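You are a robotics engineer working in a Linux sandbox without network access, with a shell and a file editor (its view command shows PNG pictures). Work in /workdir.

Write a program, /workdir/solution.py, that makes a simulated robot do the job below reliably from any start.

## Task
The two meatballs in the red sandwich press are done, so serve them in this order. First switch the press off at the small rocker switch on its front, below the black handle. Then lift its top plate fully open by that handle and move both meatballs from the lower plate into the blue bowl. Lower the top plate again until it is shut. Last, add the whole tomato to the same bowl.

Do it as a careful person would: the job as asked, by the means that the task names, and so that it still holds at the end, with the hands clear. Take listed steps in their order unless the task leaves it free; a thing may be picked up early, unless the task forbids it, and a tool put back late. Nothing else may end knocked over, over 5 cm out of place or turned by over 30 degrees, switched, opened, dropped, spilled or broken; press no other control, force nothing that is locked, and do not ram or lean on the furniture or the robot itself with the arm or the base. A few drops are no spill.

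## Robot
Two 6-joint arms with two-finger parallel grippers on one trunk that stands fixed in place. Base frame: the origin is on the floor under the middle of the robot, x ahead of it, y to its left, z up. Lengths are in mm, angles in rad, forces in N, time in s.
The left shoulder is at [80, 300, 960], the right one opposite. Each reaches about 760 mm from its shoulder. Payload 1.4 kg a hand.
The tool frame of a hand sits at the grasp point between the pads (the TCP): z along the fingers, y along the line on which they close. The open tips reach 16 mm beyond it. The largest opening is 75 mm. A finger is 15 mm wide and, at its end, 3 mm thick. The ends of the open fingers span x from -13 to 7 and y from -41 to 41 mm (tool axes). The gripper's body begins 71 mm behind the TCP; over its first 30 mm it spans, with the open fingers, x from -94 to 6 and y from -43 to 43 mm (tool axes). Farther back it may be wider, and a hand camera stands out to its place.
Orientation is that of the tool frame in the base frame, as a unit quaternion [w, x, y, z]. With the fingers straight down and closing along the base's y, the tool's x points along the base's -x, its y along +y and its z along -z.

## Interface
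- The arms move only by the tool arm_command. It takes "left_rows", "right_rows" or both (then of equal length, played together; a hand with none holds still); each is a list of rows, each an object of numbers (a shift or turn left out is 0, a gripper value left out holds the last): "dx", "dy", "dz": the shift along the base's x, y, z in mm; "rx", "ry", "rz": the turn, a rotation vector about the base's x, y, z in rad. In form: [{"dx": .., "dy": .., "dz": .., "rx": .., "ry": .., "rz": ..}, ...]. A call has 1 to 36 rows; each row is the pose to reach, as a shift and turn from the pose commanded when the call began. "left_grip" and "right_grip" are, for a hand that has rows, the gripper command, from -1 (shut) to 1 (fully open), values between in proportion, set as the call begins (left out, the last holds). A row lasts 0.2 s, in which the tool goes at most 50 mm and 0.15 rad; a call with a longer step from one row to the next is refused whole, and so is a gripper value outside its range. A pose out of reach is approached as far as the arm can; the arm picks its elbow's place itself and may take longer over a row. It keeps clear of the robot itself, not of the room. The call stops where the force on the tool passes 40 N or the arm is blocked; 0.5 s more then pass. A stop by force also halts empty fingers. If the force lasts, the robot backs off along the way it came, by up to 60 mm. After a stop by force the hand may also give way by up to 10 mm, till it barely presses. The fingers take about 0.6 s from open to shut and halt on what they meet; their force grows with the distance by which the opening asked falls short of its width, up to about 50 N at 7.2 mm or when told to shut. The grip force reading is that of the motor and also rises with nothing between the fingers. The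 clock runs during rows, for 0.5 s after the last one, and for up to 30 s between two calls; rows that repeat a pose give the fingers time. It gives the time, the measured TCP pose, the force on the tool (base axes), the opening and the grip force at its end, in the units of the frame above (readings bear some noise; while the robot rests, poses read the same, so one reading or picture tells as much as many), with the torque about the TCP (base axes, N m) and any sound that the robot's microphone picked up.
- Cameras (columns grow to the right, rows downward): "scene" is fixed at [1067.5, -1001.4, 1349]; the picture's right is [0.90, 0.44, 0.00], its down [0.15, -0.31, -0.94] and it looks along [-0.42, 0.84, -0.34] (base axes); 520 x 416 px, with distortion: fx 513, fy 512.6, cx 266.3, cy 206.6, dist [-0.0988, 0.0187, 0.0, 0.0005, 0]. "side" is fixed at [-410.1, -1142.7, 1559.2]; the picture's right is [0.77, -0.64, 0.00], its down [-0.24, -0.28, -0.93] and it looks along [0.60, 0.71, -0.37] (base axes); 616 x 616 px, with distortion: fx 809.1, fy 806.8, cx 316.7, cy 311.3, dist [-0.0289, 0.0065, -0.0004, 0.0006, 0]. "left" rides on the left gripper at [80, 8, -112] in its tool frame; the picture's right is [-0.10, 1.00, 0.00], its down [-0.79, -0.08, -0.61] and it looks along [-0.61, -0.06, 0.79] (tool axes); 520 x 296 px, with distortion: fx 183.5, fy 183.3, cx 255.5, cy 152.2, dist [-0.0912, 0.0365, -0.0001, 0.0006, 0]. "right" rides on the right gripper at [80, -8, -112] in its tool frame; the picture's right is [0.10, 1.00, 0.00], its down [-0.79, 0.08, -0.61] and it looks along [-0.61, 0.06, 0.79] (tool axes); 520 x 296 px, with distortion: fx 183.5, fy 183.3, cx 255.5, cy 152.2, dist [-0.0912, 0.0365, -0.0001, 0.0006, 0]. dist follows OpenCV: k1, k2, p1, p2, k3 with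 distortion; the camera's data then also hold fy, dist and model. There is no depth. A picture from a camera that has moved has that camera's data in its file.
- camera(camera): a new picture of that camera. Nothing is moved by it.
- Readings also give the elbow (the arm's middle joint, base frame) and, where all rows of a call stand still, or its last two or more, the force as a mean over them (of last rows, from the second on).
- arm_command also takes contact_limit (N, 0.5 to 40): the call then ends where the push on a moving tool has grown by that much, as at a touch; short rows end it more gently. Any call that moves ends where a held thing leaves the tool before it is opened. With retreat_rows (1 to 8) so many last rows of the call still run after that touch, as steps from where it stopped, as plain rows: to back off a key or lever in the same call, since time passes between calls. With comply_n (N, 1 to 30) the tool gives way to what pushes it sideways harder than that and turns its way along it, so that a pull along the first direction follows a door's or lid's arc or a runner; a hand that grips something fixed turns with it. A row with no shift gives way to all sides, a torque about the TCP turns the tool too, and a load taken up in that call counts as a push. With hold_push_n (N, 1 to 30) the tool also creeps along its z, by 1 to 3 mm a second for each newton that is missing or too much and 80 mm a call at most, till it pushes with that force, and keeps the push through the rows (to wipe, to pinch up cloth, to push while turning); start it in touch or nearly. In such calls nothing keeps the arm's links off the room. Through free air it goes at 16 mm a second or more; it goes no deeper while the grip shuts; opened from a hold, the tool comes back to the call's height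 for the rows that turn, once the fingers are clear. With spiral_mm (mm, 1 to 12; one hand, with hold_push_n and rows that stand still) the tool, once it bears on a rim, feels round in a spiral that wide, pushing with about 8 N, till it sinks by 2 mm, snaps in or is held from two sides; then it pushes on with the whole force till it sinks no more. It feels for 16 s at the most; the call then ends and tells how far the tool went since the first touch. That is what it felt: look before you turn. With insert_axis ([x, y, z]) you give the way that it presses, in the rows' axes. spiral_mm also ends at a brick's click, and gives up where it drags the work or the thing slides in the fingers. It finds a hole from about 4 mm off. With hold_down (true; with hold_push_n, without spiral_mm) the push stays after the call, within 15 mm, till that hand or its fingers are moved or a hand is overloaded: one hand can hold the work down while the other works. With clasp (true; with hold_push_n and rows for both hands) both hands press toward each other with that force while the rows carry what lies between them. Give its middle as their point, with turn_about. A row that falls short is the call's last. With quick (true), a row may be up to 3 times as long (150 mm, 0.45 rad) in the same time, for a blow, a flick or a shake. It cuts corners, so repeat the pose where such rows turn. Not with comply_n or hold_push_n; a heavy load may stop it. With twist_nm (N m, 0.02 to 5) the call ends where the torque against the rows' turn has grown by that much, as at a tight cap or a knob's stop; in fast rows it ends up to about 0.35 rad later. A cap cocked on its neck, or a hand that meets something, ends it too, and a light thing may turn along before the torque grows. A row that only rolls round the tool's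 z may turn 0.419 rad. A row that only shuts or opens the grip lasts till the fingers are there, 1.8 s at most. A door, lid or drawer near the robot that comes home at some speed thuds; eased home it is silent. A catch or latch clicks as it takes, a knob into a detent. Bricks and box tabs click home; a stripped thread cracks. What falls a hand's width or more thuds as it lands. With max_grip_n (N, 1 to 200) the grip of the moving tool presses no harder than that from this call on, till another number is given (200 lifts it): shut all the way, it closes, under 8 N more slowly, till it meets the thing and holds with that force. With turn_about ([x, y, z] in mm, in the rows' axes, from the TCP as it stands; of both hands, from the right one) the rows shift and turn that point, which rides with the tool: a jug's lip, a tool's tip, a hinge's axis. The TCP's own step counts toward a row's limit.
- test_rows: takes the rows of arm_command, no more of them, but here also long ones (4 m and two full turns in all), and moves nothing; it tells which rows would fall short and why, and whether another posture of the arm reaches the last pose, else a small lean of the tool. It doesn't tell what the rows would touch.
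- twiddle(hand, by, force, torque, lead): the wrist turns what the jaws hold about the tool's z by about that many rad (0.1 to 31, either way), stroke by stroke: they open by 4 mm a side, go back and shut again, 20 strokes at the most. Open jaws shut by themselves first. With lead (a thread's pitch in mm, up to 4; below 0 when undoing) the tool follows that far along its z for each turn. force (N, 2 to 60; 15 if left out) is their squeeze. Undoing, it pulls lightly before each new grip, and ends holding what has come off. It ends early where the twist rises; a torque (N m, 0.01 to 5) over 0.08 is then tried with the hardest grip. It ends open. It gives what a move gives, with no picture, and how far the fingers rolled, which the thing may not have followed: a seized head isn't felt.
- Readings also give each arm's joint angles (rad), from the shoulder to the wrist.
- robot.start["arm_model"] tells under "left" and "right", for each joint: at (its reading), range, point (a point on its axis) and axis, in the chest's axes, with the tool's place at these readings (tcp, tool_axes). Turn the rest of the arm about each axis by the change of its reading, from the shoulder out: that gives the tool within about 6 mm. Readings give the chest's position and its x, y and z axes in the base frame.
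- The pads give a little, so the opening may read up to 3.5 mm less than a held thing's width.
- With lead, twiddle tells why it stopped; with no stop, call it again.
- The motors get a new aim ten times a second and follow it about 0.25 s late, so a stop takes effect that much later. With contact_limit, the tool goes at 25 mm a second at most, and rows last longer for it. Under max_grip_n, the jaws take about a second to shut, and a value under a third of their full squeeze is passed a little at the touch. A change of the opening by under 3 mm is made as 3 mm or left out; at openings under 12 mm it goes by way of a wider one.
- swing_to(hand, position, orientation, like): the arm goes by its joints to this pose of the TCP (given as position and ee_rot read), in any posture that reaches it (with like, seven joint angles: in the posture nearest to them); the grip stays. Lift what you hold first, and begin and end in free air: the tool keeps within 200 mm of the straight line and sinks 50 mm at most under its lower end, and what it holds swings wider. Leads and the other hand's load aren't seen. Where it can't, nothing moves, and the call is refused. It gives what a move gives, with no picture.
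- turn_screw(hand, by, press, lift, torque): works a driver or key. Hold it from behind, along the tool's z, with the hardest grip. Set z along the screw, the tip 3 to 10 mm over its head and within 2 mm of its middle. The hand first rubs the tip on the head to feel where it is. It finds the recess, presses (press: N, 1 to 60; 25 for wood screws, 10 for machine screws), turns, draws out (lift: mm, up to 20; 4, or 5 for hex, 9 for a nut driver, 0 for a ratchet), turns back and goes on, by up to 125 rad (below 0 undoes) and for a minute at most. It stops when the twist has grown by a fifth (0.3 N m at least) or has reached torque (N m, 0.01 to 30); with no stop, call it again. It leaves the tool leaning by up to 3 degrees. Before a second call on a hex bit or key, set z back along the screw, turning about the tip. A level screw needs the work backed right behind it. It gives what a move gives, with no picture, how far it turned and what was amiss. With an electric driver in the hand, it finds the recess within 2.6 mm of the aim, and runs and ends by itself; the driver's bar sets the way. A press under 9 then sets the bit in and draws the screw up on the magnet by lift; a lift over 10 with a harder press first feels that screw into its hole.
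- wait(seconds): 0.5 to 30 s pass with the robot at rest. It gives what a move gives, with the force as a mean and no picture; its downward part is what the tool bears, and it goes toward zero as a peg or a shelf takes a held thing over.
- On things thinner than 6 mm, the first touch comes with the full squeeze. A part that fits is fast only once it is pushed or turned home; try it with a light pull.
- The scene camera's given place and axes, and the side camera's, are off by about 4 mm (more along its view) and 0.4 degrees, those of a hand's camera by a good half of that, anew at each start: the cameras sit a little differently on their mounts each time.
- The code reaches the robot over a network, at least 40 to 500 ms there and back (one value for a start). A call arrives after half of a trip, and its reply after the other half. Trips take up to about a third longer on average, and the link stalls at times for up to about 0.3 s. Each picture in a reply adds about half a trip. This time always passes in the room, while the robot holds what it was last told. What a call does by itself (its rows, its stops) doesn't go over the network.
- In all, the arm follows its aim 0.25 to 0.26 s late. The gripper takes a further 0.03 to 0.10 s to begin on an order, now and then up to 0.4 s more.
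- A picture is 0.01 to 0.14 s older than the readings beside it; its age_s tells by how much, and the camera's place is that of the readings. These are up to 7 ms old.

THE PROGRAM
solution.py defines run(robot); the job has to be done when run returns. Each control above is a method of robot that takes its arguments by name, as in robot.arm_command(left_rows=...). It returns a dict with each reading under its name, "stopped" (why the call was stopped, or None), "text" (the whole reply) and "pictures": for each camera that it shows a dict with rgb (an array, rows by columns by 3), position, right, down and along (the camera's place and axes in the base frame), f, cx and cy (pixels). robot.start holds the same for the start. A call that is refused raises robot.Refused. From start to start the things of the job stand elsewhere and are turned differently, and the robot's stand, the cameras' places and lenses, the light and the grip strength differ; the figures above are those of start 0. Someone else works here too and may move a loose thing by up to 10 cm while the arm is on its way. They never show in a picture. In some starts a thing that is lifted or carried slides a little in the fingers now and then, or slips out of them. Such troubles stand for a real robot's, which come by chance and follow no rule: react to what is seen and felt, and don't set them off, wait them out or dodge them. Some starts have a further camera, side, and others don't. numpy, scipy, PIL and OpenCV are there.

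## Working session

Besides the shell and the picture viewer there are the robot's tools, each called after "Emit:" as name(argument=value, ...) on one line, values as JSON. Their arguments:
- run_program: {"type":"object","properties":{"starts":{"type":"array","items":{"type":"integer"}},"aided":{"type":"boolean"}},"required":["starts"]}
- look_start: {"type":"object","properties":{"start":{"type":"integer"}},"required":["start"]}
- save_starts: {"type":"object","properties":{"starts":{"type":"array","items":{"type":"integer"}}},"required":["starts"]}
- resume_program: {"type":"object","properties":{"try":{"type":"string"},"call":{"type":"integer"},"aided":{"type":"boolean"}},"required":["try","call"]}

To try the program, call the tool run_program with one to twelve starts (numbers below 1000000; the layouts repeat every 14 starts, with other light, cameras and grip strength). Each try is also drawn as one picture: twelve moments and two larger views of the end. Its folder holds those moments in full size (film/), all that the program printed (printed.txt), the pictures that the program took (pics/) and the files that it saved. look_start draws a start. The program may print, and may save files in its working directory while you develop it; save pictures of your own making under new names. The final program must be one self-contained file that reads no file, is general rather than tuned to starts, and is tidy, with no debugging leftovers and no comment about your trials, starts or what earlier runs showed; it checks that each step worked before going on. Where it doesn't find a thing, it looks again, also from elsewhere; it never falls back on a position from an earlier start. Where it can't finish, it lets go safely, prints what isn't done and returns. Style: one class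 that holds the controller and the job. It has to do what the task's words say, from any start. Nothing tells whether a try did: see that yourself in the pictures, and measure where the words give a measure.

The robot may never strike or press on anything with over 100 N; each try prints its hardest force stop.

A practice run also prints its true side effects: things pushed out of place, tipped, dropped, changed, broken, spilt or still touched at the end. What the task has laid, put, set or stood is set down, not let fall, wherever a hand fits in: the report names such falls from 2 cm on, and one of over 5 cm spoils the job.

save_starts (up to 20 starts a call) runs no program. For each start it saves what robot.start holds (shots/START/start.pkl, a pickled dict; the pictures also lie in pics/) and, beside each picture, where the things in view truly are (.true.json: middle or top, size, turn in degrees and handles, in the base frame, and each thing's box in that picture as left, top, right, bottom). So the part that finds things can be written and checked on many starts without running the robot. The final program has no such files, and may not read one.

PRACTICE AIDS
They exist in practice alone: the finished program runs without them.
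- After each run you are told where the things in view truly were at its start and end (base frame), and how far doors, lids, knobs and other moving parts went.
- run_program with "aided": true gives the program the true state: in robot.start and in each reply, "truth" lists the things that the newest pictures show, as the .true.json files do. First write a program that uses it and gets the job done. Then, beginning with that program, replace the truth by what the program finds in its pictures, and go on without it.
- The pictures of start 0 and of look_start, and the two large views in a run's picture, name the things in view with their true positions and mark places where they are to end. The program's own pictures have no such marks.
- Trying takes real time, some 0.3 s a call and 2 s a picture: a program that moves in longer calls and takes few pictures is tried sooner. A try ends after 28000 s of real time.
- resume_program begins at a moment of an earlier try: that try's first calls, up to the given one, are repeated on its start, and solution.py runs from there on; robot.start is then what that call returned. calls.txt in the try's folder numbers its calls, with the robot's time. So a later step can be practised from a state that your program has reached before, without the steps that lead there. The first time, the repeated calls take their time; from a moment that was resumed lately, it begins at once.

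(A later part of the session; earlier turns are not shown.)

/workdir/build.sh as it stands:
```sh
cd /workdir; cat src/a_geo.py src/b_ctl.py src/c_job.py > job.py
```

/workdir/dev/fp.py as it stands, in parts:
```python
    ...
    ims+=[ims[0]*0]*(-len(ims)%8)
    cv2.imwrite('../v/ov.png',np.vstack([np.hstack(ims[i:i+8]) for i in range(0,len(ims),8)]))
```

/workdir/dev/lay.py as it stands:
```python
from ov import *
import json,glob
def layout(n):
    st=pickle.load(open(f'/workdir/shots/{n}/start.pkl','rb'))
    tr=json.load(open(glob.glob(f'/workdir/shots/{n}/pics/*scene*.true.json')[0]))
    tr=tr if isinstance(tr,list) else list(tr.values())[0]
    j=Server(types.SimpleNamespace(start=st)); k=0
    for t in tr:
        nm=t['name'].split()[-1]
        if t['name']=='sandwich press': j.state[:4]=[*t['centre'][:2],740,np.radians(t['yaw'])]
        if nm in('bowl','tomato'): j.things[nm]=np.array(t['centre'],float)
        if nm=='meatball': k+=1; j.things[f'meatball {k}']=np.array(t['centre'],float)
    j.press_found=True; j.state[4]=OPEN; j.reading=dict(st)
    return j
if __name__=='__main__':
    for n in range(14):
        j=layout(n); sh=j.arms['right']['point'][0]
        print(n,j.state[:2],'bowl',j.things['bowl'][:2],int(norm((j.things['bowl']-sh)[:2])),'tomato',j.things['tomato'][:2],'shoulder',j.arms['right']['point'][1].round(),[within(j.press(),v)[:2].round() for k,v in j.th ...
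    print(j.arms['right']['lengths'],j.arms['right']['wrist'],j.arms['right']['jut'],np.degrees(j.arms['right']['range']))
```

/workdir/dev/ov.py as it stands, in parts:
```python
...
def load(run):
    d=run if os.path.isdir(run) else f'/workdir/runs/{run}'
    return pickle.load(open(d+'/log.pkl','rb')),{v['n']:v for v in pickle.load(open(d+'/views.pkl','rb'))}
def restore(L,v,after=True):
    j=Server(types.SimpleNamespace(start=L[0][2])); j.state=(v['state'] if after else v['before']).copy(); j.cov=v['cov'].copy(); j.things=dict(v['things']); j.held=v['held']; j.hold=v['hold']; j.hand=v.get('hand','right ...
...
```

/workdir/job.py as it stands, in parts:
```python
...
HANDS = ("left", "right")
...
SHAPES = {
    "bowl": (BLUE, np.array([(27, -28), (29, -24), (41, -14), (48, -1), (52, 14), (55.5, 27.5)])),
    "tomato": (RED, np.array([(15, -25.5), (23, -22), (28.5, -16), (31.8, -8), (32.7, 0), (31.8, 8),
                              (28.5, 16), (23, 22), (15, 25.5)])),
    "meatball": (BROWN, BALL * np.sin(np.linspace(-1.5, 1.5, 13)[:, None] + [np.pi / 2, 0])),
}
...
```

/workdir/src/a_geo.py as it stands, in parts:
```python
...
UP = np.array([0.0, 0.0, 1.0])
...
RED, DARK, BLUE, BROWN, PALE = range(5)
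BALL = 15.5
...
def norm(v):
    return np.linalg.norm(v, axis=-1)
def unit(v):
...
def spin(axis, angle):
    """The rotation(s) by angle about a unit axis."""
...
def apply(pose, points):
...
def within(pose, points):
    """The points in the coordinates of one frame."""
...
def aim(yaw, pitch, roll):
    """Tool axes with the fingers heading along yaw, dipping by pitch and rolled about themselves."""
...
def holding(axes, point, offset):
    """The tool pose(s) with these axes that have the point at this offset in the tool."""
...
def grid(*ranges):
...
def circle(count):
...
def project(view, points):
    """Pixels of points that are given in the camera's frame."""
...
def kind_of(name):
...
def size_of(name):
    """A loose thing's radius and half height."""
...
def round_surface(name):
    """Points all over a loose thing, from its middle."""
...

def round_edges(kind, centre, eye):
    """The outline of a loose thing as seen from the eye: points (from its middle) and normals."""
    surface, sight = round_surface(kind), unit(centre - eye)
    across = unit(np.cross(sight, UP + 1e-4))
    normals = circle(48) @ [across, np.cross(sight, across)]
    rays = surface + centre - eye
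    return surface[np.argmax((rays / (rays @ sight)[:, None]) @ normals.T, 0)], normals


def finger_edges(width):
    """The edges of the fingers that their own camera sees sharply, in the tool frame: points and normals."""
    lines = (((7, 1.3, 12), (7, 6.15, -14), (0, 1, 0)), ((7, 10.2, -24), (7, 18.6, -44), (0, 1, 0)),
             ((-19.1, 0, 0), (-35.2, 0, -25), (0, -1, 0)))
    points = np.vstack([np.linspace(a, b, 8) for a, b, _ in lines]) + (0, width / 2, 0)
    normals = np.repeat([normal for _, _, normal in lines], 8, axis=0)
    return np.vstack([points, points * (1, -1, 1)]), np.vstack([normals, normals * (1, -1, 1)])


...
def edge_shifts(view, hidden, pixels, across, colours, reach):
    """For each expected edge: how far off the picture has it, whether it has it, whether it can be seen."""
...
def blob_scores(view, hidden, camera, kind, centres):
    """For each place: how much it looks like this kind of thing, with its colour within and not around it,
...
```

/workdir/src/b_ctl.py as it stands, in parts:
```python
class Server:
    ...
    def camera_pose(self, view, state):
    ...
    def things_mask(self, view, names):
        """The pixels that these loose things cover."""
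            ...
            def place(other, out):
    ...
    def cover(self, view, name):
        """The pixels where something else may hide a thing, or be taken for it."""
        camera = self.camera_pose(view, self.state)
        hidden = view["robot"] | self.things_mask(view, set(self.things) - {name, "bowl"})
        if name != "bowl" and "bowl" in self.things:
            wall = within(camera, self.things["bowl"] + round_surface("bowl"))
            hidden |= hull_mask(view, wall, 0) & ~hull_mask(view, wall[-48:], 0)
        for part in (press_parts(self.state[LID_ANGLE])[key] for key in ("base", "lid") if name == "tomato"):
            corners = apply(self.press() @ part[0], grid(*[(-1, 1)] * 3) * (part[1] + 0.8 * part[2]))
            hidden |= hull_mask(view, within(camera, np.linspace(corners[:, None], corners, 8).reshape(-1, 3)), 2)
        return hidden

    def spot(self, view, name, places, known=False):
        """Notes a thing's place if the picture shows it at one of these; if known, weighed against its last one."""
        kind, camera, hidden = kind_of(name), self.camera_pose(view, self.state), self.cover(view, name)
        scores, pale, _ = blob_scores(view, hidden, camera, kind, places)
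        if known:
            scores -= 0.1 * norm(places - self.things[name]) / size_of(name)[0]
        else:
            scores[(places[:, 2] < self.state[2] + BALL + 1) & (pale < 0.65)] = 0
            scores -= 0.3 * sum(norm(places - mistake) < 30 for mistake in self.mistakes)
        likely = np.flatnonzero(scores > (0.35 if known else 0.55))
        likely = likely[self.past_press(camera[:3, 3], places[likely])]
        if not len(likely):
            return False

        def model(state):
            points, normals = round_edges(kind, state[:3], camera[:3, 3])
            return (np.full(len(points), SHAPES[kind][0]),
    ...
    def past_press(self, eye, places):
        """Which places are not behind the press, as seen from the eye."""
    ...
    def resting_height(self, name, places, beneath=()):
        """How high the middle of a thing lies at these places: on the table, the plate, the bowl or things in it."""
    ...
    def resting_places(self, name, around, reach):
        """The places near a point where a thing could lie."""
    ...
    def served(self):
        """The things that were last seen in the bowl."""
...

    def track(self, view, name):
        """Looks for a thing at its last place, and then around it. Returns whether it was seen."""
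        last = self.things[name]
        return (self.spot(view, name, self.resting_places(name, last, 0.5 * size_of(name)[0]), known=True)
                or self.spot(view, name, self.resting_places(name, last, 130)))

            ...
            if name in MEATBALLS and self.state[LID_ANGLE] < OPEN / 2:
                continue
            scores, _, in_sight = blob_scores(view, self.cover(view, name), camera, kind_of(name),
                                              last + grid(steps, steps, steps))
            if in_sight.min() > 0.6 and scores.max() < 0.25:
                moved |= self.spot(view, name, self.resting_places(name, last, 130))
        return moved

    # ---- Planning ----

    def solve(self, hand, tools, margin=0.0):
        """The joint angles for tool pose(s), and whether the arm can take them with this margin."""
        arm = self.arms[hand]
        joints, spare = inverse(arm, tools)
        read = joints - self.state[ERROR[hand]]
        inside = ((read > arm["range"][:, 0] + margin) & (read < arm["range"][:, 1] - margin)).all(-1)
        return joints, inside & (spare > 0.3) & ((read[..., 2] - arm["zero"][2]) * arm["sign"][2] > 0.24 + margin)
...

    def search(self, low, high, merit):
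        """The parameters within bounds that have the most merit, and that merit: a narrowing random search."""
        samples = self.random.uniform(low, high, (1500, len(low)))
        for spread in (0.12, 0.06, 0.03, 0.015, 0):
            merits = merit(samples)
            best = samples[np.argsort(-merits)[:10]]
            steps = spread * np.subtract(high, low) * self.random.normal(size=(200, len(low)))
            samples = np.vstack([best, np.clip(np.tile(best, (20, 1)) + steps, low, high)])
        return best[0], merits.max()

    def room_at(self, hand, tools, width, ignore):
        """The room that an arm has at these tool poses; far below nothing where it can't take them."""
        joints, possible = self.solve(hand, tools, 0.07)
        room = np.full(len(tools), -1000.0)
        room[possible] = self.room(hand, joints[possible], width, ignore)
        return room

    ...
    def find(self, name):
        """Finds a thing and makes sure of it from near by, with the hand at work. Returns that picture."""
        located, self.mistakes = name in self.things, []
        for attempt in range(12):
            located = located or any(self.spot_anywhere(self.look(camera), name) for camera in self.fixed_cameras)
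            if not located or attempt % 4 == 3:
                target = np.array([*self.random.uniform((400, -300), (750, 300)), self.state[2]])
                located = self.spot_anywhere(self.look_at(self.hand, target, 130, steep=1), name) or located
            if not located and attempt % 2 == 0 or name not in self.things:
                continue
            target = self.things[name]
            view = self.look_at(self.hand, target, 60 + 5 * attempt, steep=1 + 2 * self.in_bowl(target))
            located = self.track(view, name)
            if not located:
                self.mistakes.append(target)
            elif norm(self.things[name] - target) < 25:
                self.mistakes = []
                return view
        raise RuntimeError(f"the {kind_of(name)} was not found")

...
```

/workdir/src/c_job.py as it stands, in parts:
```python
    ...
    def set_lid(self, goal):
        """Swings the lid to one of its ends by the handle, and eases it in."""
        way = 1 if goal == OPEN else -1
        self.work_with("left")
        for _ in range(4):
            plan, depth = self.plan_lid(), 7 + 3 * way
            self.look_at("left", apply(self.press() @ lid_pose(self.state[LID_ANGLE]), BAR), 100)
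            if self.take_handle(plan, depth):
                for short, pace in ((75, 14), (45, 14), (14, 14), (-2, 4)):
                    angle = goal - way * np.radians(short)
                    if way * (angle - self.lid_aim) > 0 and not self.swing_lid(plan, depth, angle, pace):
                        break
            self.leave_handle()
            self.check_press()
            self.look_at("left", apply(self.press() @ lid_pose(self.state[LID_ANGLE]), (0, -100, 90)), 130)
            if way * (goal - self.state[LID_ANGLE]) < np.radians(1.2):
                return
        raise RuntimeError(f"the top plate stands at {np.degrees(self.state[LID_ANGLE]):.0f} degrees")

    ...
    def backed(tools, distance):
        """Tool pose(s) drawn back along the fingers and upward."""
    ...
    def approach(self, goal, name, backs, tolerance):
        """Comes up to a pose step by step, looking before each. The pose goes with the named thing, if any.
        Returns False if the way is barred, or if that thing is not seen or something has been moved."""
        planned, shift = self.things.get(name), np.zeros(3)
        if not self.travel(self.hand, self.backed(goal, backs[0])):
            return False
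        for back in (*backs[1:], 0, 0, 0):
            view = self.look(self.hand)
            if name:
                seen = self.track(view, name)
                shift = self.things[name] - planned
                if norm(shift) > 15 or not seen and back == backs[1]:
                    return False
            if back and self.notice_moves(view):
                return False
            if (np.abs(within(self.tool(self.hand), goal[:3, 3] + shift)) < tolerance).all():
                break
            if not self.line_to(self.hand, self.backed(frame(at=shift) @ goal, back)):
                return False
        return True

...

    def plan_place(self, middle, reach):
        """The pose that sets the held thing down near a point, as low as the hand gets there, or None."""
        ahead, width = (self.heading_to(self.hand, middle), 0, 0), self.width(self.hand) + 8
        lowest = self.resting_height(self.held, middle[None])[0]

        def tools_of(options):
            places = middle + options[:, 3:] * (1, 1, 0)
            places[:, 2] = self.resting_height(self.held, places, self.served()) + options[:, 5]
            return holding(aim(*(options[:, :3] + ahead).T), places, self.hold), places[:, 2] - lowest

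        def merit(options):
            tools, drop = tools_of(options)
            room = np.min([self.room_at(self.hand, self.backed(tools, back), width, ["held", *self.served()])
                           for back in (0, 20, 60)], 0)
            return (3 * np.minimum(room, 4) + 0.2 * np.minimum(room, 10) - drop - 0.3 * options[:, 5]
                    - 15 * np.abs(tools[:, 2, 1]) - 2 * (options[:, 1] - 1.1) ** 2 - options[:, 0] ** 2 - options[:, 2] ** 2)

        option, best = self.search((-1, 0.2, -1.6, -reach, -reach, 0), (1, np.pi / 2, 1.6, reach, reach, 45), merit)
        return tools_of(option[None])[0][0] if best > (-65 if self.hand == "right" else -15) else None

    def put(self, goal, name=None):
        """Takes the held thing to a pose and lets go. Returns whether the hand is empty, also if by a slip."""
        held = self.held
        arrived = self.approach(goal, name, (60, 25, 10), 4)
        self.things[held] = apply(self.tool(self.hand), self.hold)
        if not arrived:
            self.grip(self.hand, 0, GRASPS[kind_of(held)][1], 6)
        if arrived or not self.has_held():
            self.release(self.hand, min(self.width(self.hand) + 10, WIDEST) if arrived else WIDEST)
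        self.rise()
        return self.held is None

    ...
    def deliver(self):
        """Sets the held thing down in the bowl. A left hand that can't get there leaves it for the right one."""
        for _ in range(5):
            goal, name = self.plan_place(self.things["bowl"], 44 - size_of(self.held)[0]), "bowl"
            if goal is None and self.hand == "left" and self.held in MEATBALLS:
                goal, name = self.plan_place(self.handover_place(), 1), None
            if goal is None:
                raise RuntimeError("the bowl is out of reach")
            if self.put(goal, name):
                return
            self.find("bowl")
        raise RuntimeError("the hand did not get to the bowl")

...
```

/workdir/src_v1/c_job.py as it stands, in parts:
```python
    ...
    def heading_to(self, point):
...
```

```bash
cd /workdir/dev; head -c 400 ../shots/0/pics/*scene*.true.json; echo; sed -i "s/list(tr.values())\[0\]/[v for v in tr.values() if isinstance(v,list) and v and isinstance(v[0],dict)][0]/" lay.py; python lay.py
```

```text
{"time_s": 0.0, "things": [{"name": "sandwich press switch", "centre": [580.0, 2.0, 767.0], "handles": [[580.0, 2.0, 760.0]], "moves": "turns", "axis": [0.57, -0.82, 0.0], "pivot": [582.0, 3.0, 768.0], "now": 7.0, "shut_open": [-7.0, 7.0], "box": [271, 269, 275, 279]}, {"name": "sandwich press plate", "centre": [614.0, 160.0, 851.0], "handles": [[483.0, 68.0, 864.0]], "moves": "turns", "axis": [-0
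0 [629. 171.] bowl [ 768. -121.] 730 tomato [504. -86.] shoulder [  80. -300.  960.] [array([ 91., -79.]), array([ 11., -89.])]
1 [629. 121.] bowl [ 779. -182.] 728 tomato [ 526. -210.] shoulder [  80. -300.  960.] [array([103., -53.]), array([-60., -59.])]
2 [529. 171.] bowl [ 693. -144.] 652 tomato [404. -74.] shoulder [  80. -300.  960.] [array([111., -89.]), array([ 19., -91.])]
3 [579. 171.] bowl [ 617. -130.] 582 tomato [ 367. -199.] shoulder [  80. -300.  960.] [array([ 40., -60.])]
4 [579. 171.] bowl [ 588. -133.] 553 tomato [ 366. -194.] shoulder [  80. -300.  960.] [array([ 76., -78.]), array([-13., -80.])]
5 [579. 171.] bowl [ 597. -164.] 553 tomato [ 424. -104.] shoulder [  80. -300.  960.] [array([ 94., -75.]), array([-27., -61.])]
6 [579. 121.] bowl [ 641. -169.] 595 tomato [ 497. -248.] shoulder [  80. -300.  960.] [array([ 78., -78.])]
7 [629. 121.] bowl [ 735. -181.] 685 tomato [ 547. -218.] shoulder [  80. -300.  960.] [array([ 49., -92.]), array([-89., -67.])]
8 [629. 171.] bowl [ 753. -168.] 705 tomato [552. -96.] shoulder [  80. -300.  960.] [array([103., -84.]), array([-69., -64.])]
9 [629. 121.] bowl [ 752. -162.] 705 tomato [ 581. -199.] shoulder [  80. -300.  960.] [array([ -5., -54.]), array([-101.,  -90.])]
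10 [579. 171.] bowl [ 673. -156.] 629 tomato [ 546. -168.] shoulder [  80. -300.  960.] [array([ 72., -96.]), array([-23., -89.])]
11 [629. 121.] bowl [ 670. -226.] 614 tomato [ 486. -134.] shoulder [  80. -300.  960.] [array([ 96., -70.]), array([ 39., -56.])]
12 [629. 171.] bowl [ 766. -128.] 726 tomato [ 524. -116.] shoulder [  80. -300.  960.] [array([ 65., -68.]), array([-32., -58.])]
13 [629. 121.] bowl [ 775. -200.] 721 tomato [ 504. -192.] shoulder [  80. -300.  960.] [array([ 70., -93.]), array([-28., -61.])]
[263.95 252.28  74.  ] [ -43.97   -0.05 -166.38] 20.000249998437518 [[-148.  173.]
 [ -88.  118.]
 [   2.  175.]
 [ -88.   88.]
 [   2.  178.]
 [-118.  118.]]
```

```bash
cd /workdir; python - <<'E'
p='src/c_job.py'; s=open(p).read()
old=s[s.index("    def plan_place("):s.index("    def put(")]
new='''    def plan_place(self, middle, reach):
        """The pose that sets the held thing down near a point, as low as the hand gets there, or None."""
        ahead, width = (self.heading_to(self.hand, middle), 0, 0), self.width(self.hand) + 8
        lowest = self.resting_height(self.held, middle[None])[0]

        def tools_of(options):
            places = middle + options[:, 3:] * (1, 1, 0)
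            places[:, 2] = self.resting_height(self.held, places, self.served()) + options[:, 5]
            return holding(aim(*(options[:, :3] + ahead).T), places, self.hold), places[:, 2] - lowest

        def merit(options):
            tools, drop = tools_of(options)
            room = np.min([self.room_at(self.hand, self.backed(tools, back), width, ["held"] * (back < 12) + self.served())
                           for back in (0, 12, 30, 60)], 0)
            return (20 * np.minimum(room - 4, 0) + 0.3 * np.minimum(room, 10) - drop - 0.3 * options[:, 5]
                    - 15 * np.abs(tools[:, 2, 1]) - 2 * (options[:, 1] - 1.1) ** 2 - options[:, 0] ** 2 - options[:, 2] ** 2)

        option, best = self.search((-1, 0.2, -1.6, -reach, -reach, 0), (1, np.pi / 2, 1.6, reach, reach, 45), merit)
        return tools_of(option[None])[0][0] if best > (-75 if self.hand == "right" else -25) else None

'''
s=s.replace(old,new)
open(p,'w').write(s)
E
sh build.sh; cd dev; cat > plc.py <<'E'
from lay import *
import time
def show(j,tag):
    t=time.process_time(); p=j.plan_place(j.things['bowl'],44-size_of(j.held)[0])
    if p is None: return f'{tag} None'
    c=apply(p,j.hold)-j.things['bowl']; hd=j.heading_to('right',j.things['bowl']); c=spin(UP,-hd)@c; z=spin(UP,-hd)@p[:3,2]
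    return f"{tag} a{c[0]:4.0f} l{c[1]:4.0f} h{c[2]+28:3.0f} pitch{np.degrees(np.arcsin(-z[2])):3.0f} yaw{np.degrees(np.arctan2(z[1],z[0])):4.0f} tilt{np.degrees(np.arcsin(p[2,1])):4.0f} |"
for n in (0,1,8,7,2,4):
  for hold in ((-2,0,4),(1,0,8)):
    j=layout(n); j.things={k:v for k,v in j.things.items() if 'meat' not in k}; j.held='meatball 1'; j.things[j.held]=np.zeros(3); j.hold=np.array(hold,float); j.reading['right_grip_width']=31.
    out=[show(j,'first')]; hd=j.heading_to('right',j.things['bowl'])
    for a,l in ((0,0),(12,0),(10,10)):
        j.things['meatball 2']=j.things['bowl']+spin(UP,hd)@(a,l,-7); out.append(show(j,f'({a},{l})'))
    print(n,hold,*out)
E
python plc.py
```

```text
0 (-2, 0, 4) first a  -0 l  11 h 56 pitch 25 yaw   8 tilt   4 | (0,0) a -16 l  10 h 58 pitch 29 yaw -17 tilt   2 | (12,0) a -13 l  14 h 57 pitch 29 yaw  -3 tilt   9 | (10,10) a   2 l -13 h 55 pitch 23 yaw   4 tilt  -4 |
0 (1, 0, 8) first a -12 l  10 h 51 pitch 29 yaw  13 tilt   5 | (0,0) a  -4 l -10 h 51 pitch 26 yaw   4 tilt  -3 | (12,0) a  17 l  -8 h 61 pitch 19 yaw   4 tilt -12 | (10,10) a   1 l  -7 h 56 pitch 25 yaw   8 tilt  -4 |
1 (-2, 0, 4) first a  -1 l  11 h 56 pitch 25 yaw   8 tilt   4 | (0,0) a -10 l  11 h 58 pitch 24 yaw -22 tilt   2 | (12,0) a -12 l  16 h 59 pitch 27 yaw -16 tilt   5 | (10,10) a -11 l   8 h 55 pitch 29 yaw  12 tilt   3 |
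1 (1, 0, 8) first a  -9 l -11 h 53 pitch 29 yaw   8 tilt  -2 | (0,0) a  -0 l  17 h 50 pitch 26 yaw   2 tilt   9 | (12,0) a  -5 l -10 h 58 pitch 20 yaw   9 tilt  -1 | (10,10) a   8 l  10 h 55 pitch 23 yaw   5 tilt   0 |
8 (-2, 0, 4) first a   4 l   7 h 49 pitch 29 yaw -11 tilt   3 | (0,0) a  18 l -10 h 49 pitch 27 yaw  -8 tilt  -1 | (12,0) a  10 l  -9 h 52 pitch 25 yaw -18 tilt   5 | (10,10) a -10 l   8 h 53 pitch 29 yaw  21 tilt   5 |
8 (1, 0, 8) first a   3 l  15 h 44 pitch 30 yaw  19 tilt   5 | (0,0) a   4 l -19 h 45 pitch 32 yaw -16 tilt  -4 | (12,0) a   1 l  13 h 47 pitch 33 yaw   7 tilt   1 | (10,10) a  -9 l   7 h 45 pitch 36 yaw   3 tilt   5 |
7 (-2, 0, 4) first a  12 l   3 h 37 pitch 37 yaw   4 tilt  -0 | (0,0) a  22 l  -2 h 43 pitch 28 yaw   6 tilt  -2 | (12,0) a  26 l  -2 h 48 pitch 30 yaw  -3 tilt   0 | (10,10) a  18 l  -9 h 46 pitch 30 yaw   9 tilt  -3 |
7 (1, 0, 8) first a  19 l   7 h 38 pitch 30 yaw  25 tilt  -1 | (0,0) a  20 l -14 h 40 pitch 29 yaw -20 tilt   1 | (12,0) a -12 l   6 h 44 pitch 42 yaw  18 tilt   3 | (10,10) a   8 l  -9 h 45 pitch 37 yaw -13 tilt  -3 |
2 (-2, 0, 4) first a  17 l   9 h 34 pitch 38 yaw  30 tilt   1 | (0,0) a  23 l  -6 h 41 pitch 37 yaw -14 tilt  -3 | (12,0) a -10 l   9 h 42 pitch 48 yaw  24 tilt   6 | (10,10) a   8 l -13 h 42 pitch 39 yaw -20 tilt  -2 |
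2 (1, 0, 8) first a  13 l   4 h 29 pitch 46 yaw   2 tilt  -2 | (0,0) a  21 l -14 h 39 pitch 34 yaw -33 tilt   1 | (12,0) a -10 l  11 h 40 pitch 47 yaw  27 tilt   6 | (10,10) a   6 l -16 h 37 pitch 40 yaw -34 tilt   1 |
4 (-2, 0, 4) first a   8 l  -5 h 27 pitch 70 yaw -27 tilt   1 | (0,0) a  23 l  -6 h 41 pitch 67 yaw -14 tilt   1 | (12,0) a -18 l  -1 h 31 pitch 71 yaw  32 tilt   5 | (10,10) a -14 l  -4 h 35 pitch 66 yaw -14 tilt  -1 |
4 (1, 0, 8) first a   4 l   1 h 22 pitch 60 yaw   5 tilt  -0 | (0,0) a -26 l   7 h 36 pitch 72 yaw -13 tilt   1 | (12,0) a -10 l -17 h 35 pitch 66 yaw  50 tilt  -2 | (10,10) a -10 l -10 h 24 pitch 62 yaw -17 tilt  -8 |
```

```bash
cd /workdir/dev; cat > ovb.py <<'E'
from ov import *
# ovb.py name run:n ... : a thing's outline fit
name=sys.argv[1]; ims=[]; cache={}
for a in sys.argv[2:]:
    run,n=a.split(':'); n=int(n)
    if run not in cache: cache[run]=load(run)
    L,V=cache[run]; j,view=restore(L,V[n]); cam=j.camera_pose(view,j.state); sc=1.3
    hid=j.cover(view,name); im=(255*(view['rgb'][...,::-1]/255.)**.7).astype(np.uint8)
    im[hid]=im[hid]*0.6+np.array([0,60,0]); m=view['has'][SHAPES[kind_of(name)][0]]
    im=cv2.resize(im,None,fx=sc,fy=sc,interpolation=cv2.INTER_CUBIC)
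    cs,_=cv2.findContours(cv2.resize(m.astype(np.uint8),None,fx=sc,fy=sc,interpolation=cv2.INTER_NEAREST),cv2.RETR_LIST,cv2.CHAIN_APPROX_SIMPLE); cv2.drawContours(im,cs,-1,(255,255,0),1)
    c=j.things[name]; X,N=round_edges(kind_of(name),c,cam[:3,3]); px=project(view,within(cam,c+X)); ac=unit(project(view,within(cam,c+X+.3*N))-px)
    sh,fo,se=edge_shifts(view,hid,px,ac,np.full(len(px),SHAPES[kind_of(name)][0]),6)
    for p,f,e in zip(px,fo,se): cv2.circle(im,tuple(int(x) for x in (p+.5)*sc),2,(0,255,0) if f else (255,0,255) if e else (0,0,0),-1)
    print(a,[x.round(2) for x in blob_scores(view,hid,cam,kind_of(name),c[None])],fo.sum(),se.sum(),j.track(view,name),(j.things[name]-c).round())
    if view['name'] in HANDS: im=np.ascontiguousarray(im[::-1,::-1])
    cv2.putText(im,a,(5,22),0,.6,(0,255,255),2); ims.append(cv2.resize(im,(676,385)))
ims+=[ims[0]*0]*(-len(ims)%3)
cv2.imwrite('../v/ov.png',np.vstack([np.hstack(ims[i:i+3]) for i in range(0,len(ims),3)]))
E
python ovb.py bowl 008_start0:{69,75,102,108} 008_start8:{73,89,165,171,187}
```

```text
008_start0:69 [array([0.86]), array([0.81]), array([1.])] 19 46 True [ 4. -3.  4.]
008_start0:75 [array([0.85]), array([0.75]), array([0.88])] 18 33 False [0. 0. 0.]
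008_start0:102 [array([0.87]), array([0.81]), array([0.82])] 35 48 False [0. 0. 0.]
008_start0:108 [array([0.71]), array([0.56]), array([0.65])] 32 47 True [ 0.  2. -0.]
008_start8:73 [array([0.92]), array([0.75]), array([0.76])] 22 33 True [-1.  4. -1.]
008_start8:89 [array([0.67]), array([0.31]), array([0.53])] 27 45 True [-0.  0.  0.]
008_start8:165 [array([0.88]), array([0.81]), array([0.53])] 30 43 True [ 1. -1.  0.]
008_start8:171 [array([0.36]), array([0.56]), array([0.35])] 35 47 True [130. -19.   1.]
008_start8:187 [array([0.36]), array([0.56]), array([0.35])] 34 45 True [-1. -1. -0.]
```

View /workdir/v/ov.png

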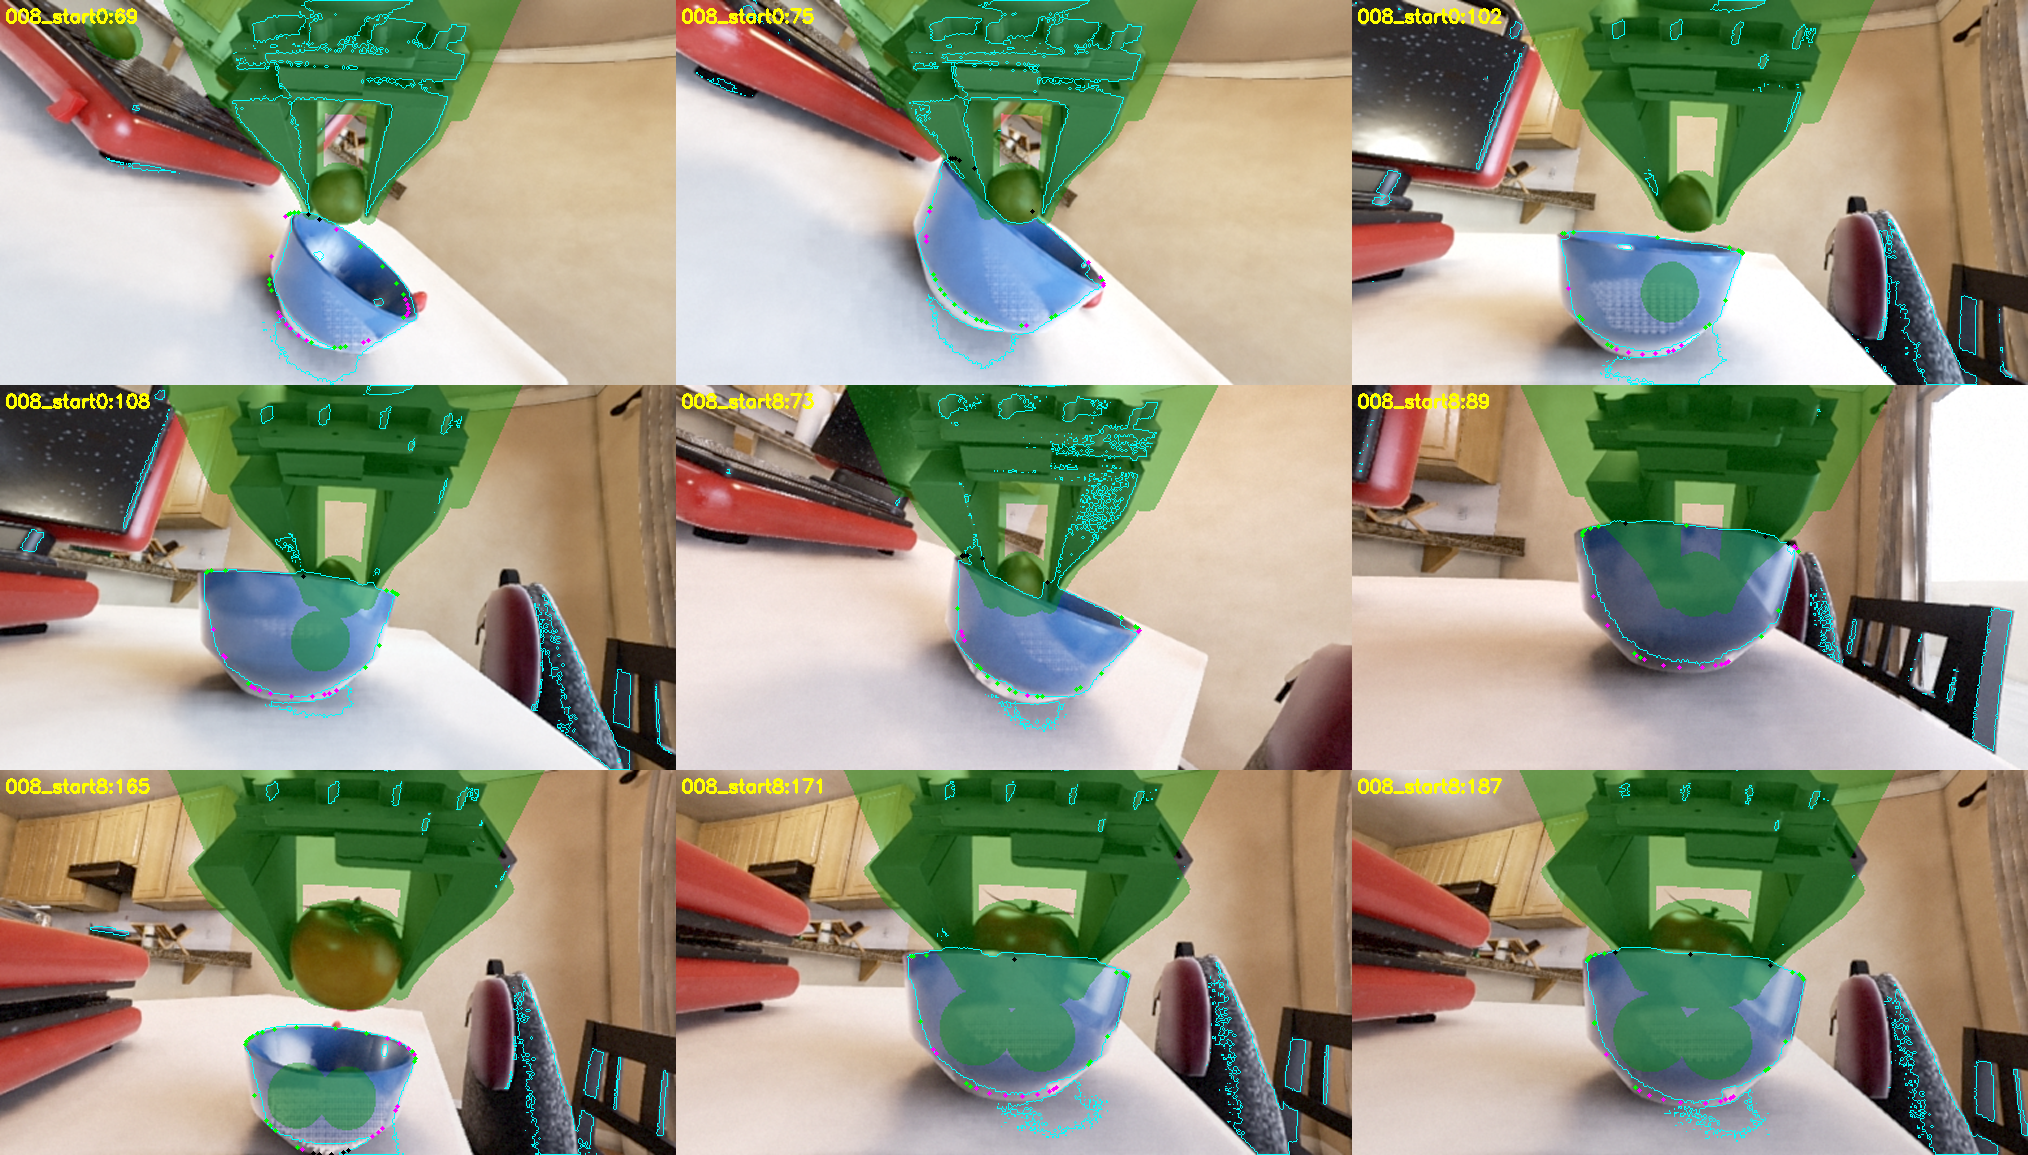

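```bash
cd /workdir; python - <<'E'
p='src/a_geo.py'; s=open(p).read()
old=s[s.index("def round_edges("):s.index("def finger_edges(")]
new='''def round_edges(kind, centre, eye):
    """The outline of a loose thing as seen from the eye: points (from its middle) and normals."""
    surface, sight = round_surface(kind), unit(centre - eye)
    across = unit(np.cross(sight, UP + 1e-4))
    normals = circle(48) @ [across, np.cross(sight, across)]
    rays = surface + centre - eye
    points = surface[np.argmax((rays / (rays @ sight)[:, None]) @ normals.T, 0)]
    sharp = (points[:, 2] > 20) | (kind != "bowl")  # the bowl's wall mirrors the table, so only its rim counts
    return points[sharp], normals[sharp]


'''
s=s.replace(old,new)
open(p,'w').write(s)
p='src/b_ctl.py'; s=open(p).read()
s=s.replace('''        hidden = view["robot"] | self.things_mask(view, set(self.things) - {name, "bowl"})
        if name != "bowl" and "bowl" in self.things:
''','''        others = self.things_mask(view, set(self.things) - {name, "bowl"})
        hidden = view["robot"] | others & ~(view["has"][BLUE] & (name == "bowl"))
        if name != "bowl" and "bowl" in self.things:
''')
s=s.replace('''            scores[(places[:, 2] < self.state[2] + BALL + 1) & (pale < 0.65)] = 0
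''','''            scores[unit(camera[:3, 3] - places)[:, 2] < 0.17] = 0  # too flat a view to tell how far it is
            scores[(places[:, 2] < self.state[2] + BALL + 1) & (pale < 0.65)] = 0  # not on the table top
''')
old=s[s.index("    def track("):s.index("    # ---- Planning ----")]
new='''    def confirm(self, view, name):
        """Whether the picture shows a thing at its last place."""
        return self.spot(view, name, self.resting_places(name, self.things[name], 0.5 * size_of(name)[0]), known=True)

    def spot_near(self, view, name):
        return self.spot(view, name, self.resting_places(name, self.things[name], 130))

    def spot_anywhere(self, view, name):
        return self.spot(view, name, self.resting_places(name, (620, 0), 480))

    def gone(self, view, name):
        """Whether the picture plainly shows that a thing is no longer at its last place."""
        camera, steps = self.camera_pose(view, self.state), np.linspace(-0.5, 0.5, 3) * size_of(name)[0]
        places = self.things[name] + grid(steps, steps, steps)
        scores, _, in_sight = blob_scores(view, self.cover(view, name), camera, kind_of(name), places)
        return in_sight.min() > 0.6 and scores.max() < 0.25 and self.past_press(camera[:3, 3], places).all()

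    def notice_moves(self, view):
        """Finds those things again that are gone from their places. Returns whether there were any."""
        return any([self.gone(view, name) and self.spot_near(view, name)
                    for name in sorted(set(self.things) - {self.held, *self.served()})])

'''
s=s.replace(old,new)
s=s.replace("located = self.track(view, name)","located = self.confirm(view, name) or self.spot_near(view, name)")
old=s[s.index("    def search(self"):s.index("    def room_at(")]
new='''    def search(self, low, high, merit):
        """The parameters within bounds that have the most merit, and that merit, by differential evolution."""
        options = self.random.uniform(low, high, (1500, len(low)))
        merits = merit(options)
        best = np.argsort(-merits)[:80]
        options, merits = options[best], merits[best]
        for _ in range(40):
            leader = options[np.argsort(-merits)[self.random.integers(16, size=80)]]
            a, b = self.random.permutation(options), self.random.permutation(options)
            trials = np.clip(options + self.random.uniform(0.3, 0.9, (80, 1)) * (leader - options + a - b), low, high)
            tried = merit(trials)
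            options, merits = np.where((tried > merits)[:, None], trials, options), np.maximum(tried, merits)
        return options[merits.argmax()], merits.max()

'''
s=s.replace(old,new)
open(p,'w').write(s)
p='src/c_job.py'; s=open(p).read()
old=s[s.index("            if name:\n                seen = self.track"):s.index("            if back and self.notice_moves(view):")]
new='''            if name:
                seen = self.confirm(view, name)
                shift = self.things[name] - planned
                if norm(shift) > 15 or not seen and (back == backs[1] or self.gone(view, name)):
                    return False
'''
s=s.replace(old,new)
s=s.replace("- drop - 0.3 * options[:, 5]","- 0.7 * drop - 0.6 * options[:, 5]")
s=s.replace("44 - size_of(self.held)[0]","52 - size_of(self.held)[0]")
s=s.replace("((75, 14), (45, 14), (14, 14), (-2, 4))","((75, 14), (45, 14), (14, 14), (6, 6), (-2, 2.5))")
open(p,'w').write(s)
E
sed -i 's/44-size_of/52-size_of/' dev/plc.py; sed -i 's/j.track(view,name)/(j.confirm(view,name) or j.spot_near(view,name))/' dev/trk.py dev/ovb.py; sh build.sh; cd dev; time python plc.py;  python ovb.py bowl 008_start0:{69,75,102,108} 008_start8:{73,89,165,171,187}
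```

```text
0 (-2, 0, 4) first a -26 l -31 h 65 pitch 21 yaw -34 tilt  -4 | (0,0) a  -4 l   0 h 52 pitch 27 yaw  -2 tilt   0 | (12,0) a -26 l -31 h 65 pitch 20 yaw -37 tilt  -2 | (10,10) a -12 l  39 h 66 pitch 21 yaw  17 tilt  -0 |
0 (1, 0, 8) first a -38 l  -1 h 64 pitch 36 yaw   6 tilt   1 | (0,0) a -14 l  -1 h 49 pitch 32 yaw   1 tilt  -0 | (12,0) a  -3 l   9 h 52 pitch 27 yaw   4 tilt   0 | (10,10) a   3 l  -5 h 49 pitch 25 yaw   0 tilt  -1 |
1 (-2, 0, 4) first a -24 l -32 h 65 pitch 20 yaw -35 tilt  -2 | (0,0) a  -7 l  -0 h 51 pitch 29 yaw   3 tilt   0 | (12,0) a -10 l   6 h 53 pitch 28 yaw  11 tilt   3 | (10,10) a  -5 l  -5 h 56 pitch 23 yaw  14 tilt  -1 |
1 (1, 0, 8) first a -37 l -12 h 65 pitch 35 yaw  15 tilt   0 | (0,0) a -13 l  -0 h 49 pitch 31 yaw  -1 tilt  -0 | (12,0) a  -3 l  -4 h 48 pitch 29 yaw   4 tilt  -0 | (10,10) a  -3 l  -2 h 47 pitch 28 yaw  -4 tilt  -1 |
8 (-2, 0, 4) first a -14 l  38 h 66 pitch 34 yaw  20 tilt  -0 | (0,0) a  21 l  -4 h 43 pitch 27 yaw  -3 tilt  -0 | (12,0) a  -0 l   8 h 48 pitch 34 yaw   9 tilt   0 | (10,10) a  16 l  -9 h 45 pitch 29 yaw  -6 tilt  -1 |
8 (1, 0, 8) first a   3 l -13 h 43 pitch 32 yaw -11 tilt -10 | (0,0) a  24 l   5 h 40 pitch 27 yaw   2 tilt   0 | (12,0) a -10 l   2 h 43 pitch 37 yaw  -4 tilt   1 | (10,10) a  22 l -11 h 40 pitch 27 yaw  -9 tilt  -0 |
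7 (-2, 0, 4) first a  20 l  -0 h 35 pitch 34 yaw   0 tilt  -0 | (0,0) a  25 l   1 h 40 pitch 33 yaw   2 tilt  -0 | (12,0) a -10 l   1 h 43 pitch 44 yaw  -6 tilt  -0 | (10,10) a  17 l -14 h 40 pitch 31 yaw -24 tilt  -1 |
7 (1, 0, 8) first a  22 l  -2 h 29 pitch 34 yaw  -2 tilt   0 | (0,0) a  26 l  -7 h 36 pitch 29 yaw -14 tilt   0 | (12,0) a -10 l  -5 h 42 pitch 43 yaw  -9 tilt  -1 | (10,10) a  15 l -16 h 37 pitch 32 yaw -25 tilt   0 |
2 (-2, 0, 4) first a   3 l   0 h 27 pitch 50 yaw  -2 tilt   1 | (0,0) a  24 l  -4 h 40 pitch 43 yaw -10 tilt  -0 | (12,0) a -14 l   0 h 39 pitch 54 yaw  -1 tilt   0 | (10,10) a -13 l  -1 h 38 pitch 54 yaw   6 tilt   0 |
2 (1, 0, 8) first a   6 l   0 h 22 pitch 48 yaw  -6 tilt   0 | (0,0) a  27 l   5 h 36 pitch 29 yaw   9 tilt   0 | (12,0) a -15 l   2 h 35 pitch 54 yaw  -4 tilt   0 | (10,10) a -13 l  -6 h 35 pitch 53 yaw   8 tilt  -3 |
4 (-2, 0, 4) first a   3 l  -0 h 26 pitch 73 yaw  -3 tilt  -0 | (0,0) a -25 l  -4 h 38 pitch 75 yaw  10 tilt  -0 | (12,0) a -16 l   3 h 35 pitch 74 yaw -11 tilt   0 | (10,10) a -15 l  -3 h 35 pitch 71 yaw  13 tilt  -0 |
4 (1, 0, 8) first a   3 l  -0 h 22 pitch 72 yaw  -1 tilt   0 | (0,0) a -28 l   3 h 35 pitch 75 yaw  -3 tilt   0 | (12,0) a -16 l  -2 h 24 pitch 72 yaw   4 tilt  -0 | (10,10) a -14 l  -4 h 24 pitch 66 yaw  13 tilt  -0 |
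008_start0:69 [array([0.86]), array([0.81]), array([1.])] 12 29 True [ 3. -4.  4.]
008_start0:75 [array([0.85]), array([0.75]), array([0.88])] 5 14 False [0. 0. 0.]
008_start0:102 [array([0.87]), array([0.81]), array([1.])] 25 29 True [-20.  -0.   1.]
008_start0:108 [array([0.71]), array([0.56]), array([0.94])] 27 28 True [-0.  2. -0.]
008_start8:73 [array([0.92]), array([0.75]), array([0.82])] 7 14 True [-13.  -3.  -1.]
008_start8:89 [array([0.79]), array([0.31]), array([0.71])] 21 26 True [-0.  1.  0.]
008_start8:165 [array([1.]), array([0.81]), array([1.])] 24 31 True [ 1. -1.  0.]
008_start8:171 [array([0.77]), array([0.56]), array([1.])] 27 29 True [-1. -0.  1.]
008_start8:187 [array([0.71]), array([0.56]), array([1.])] 26 26 True [-0. -0. -0.]
real	0m33.641s
user	0m33.333s
sys	0m0.504s
```

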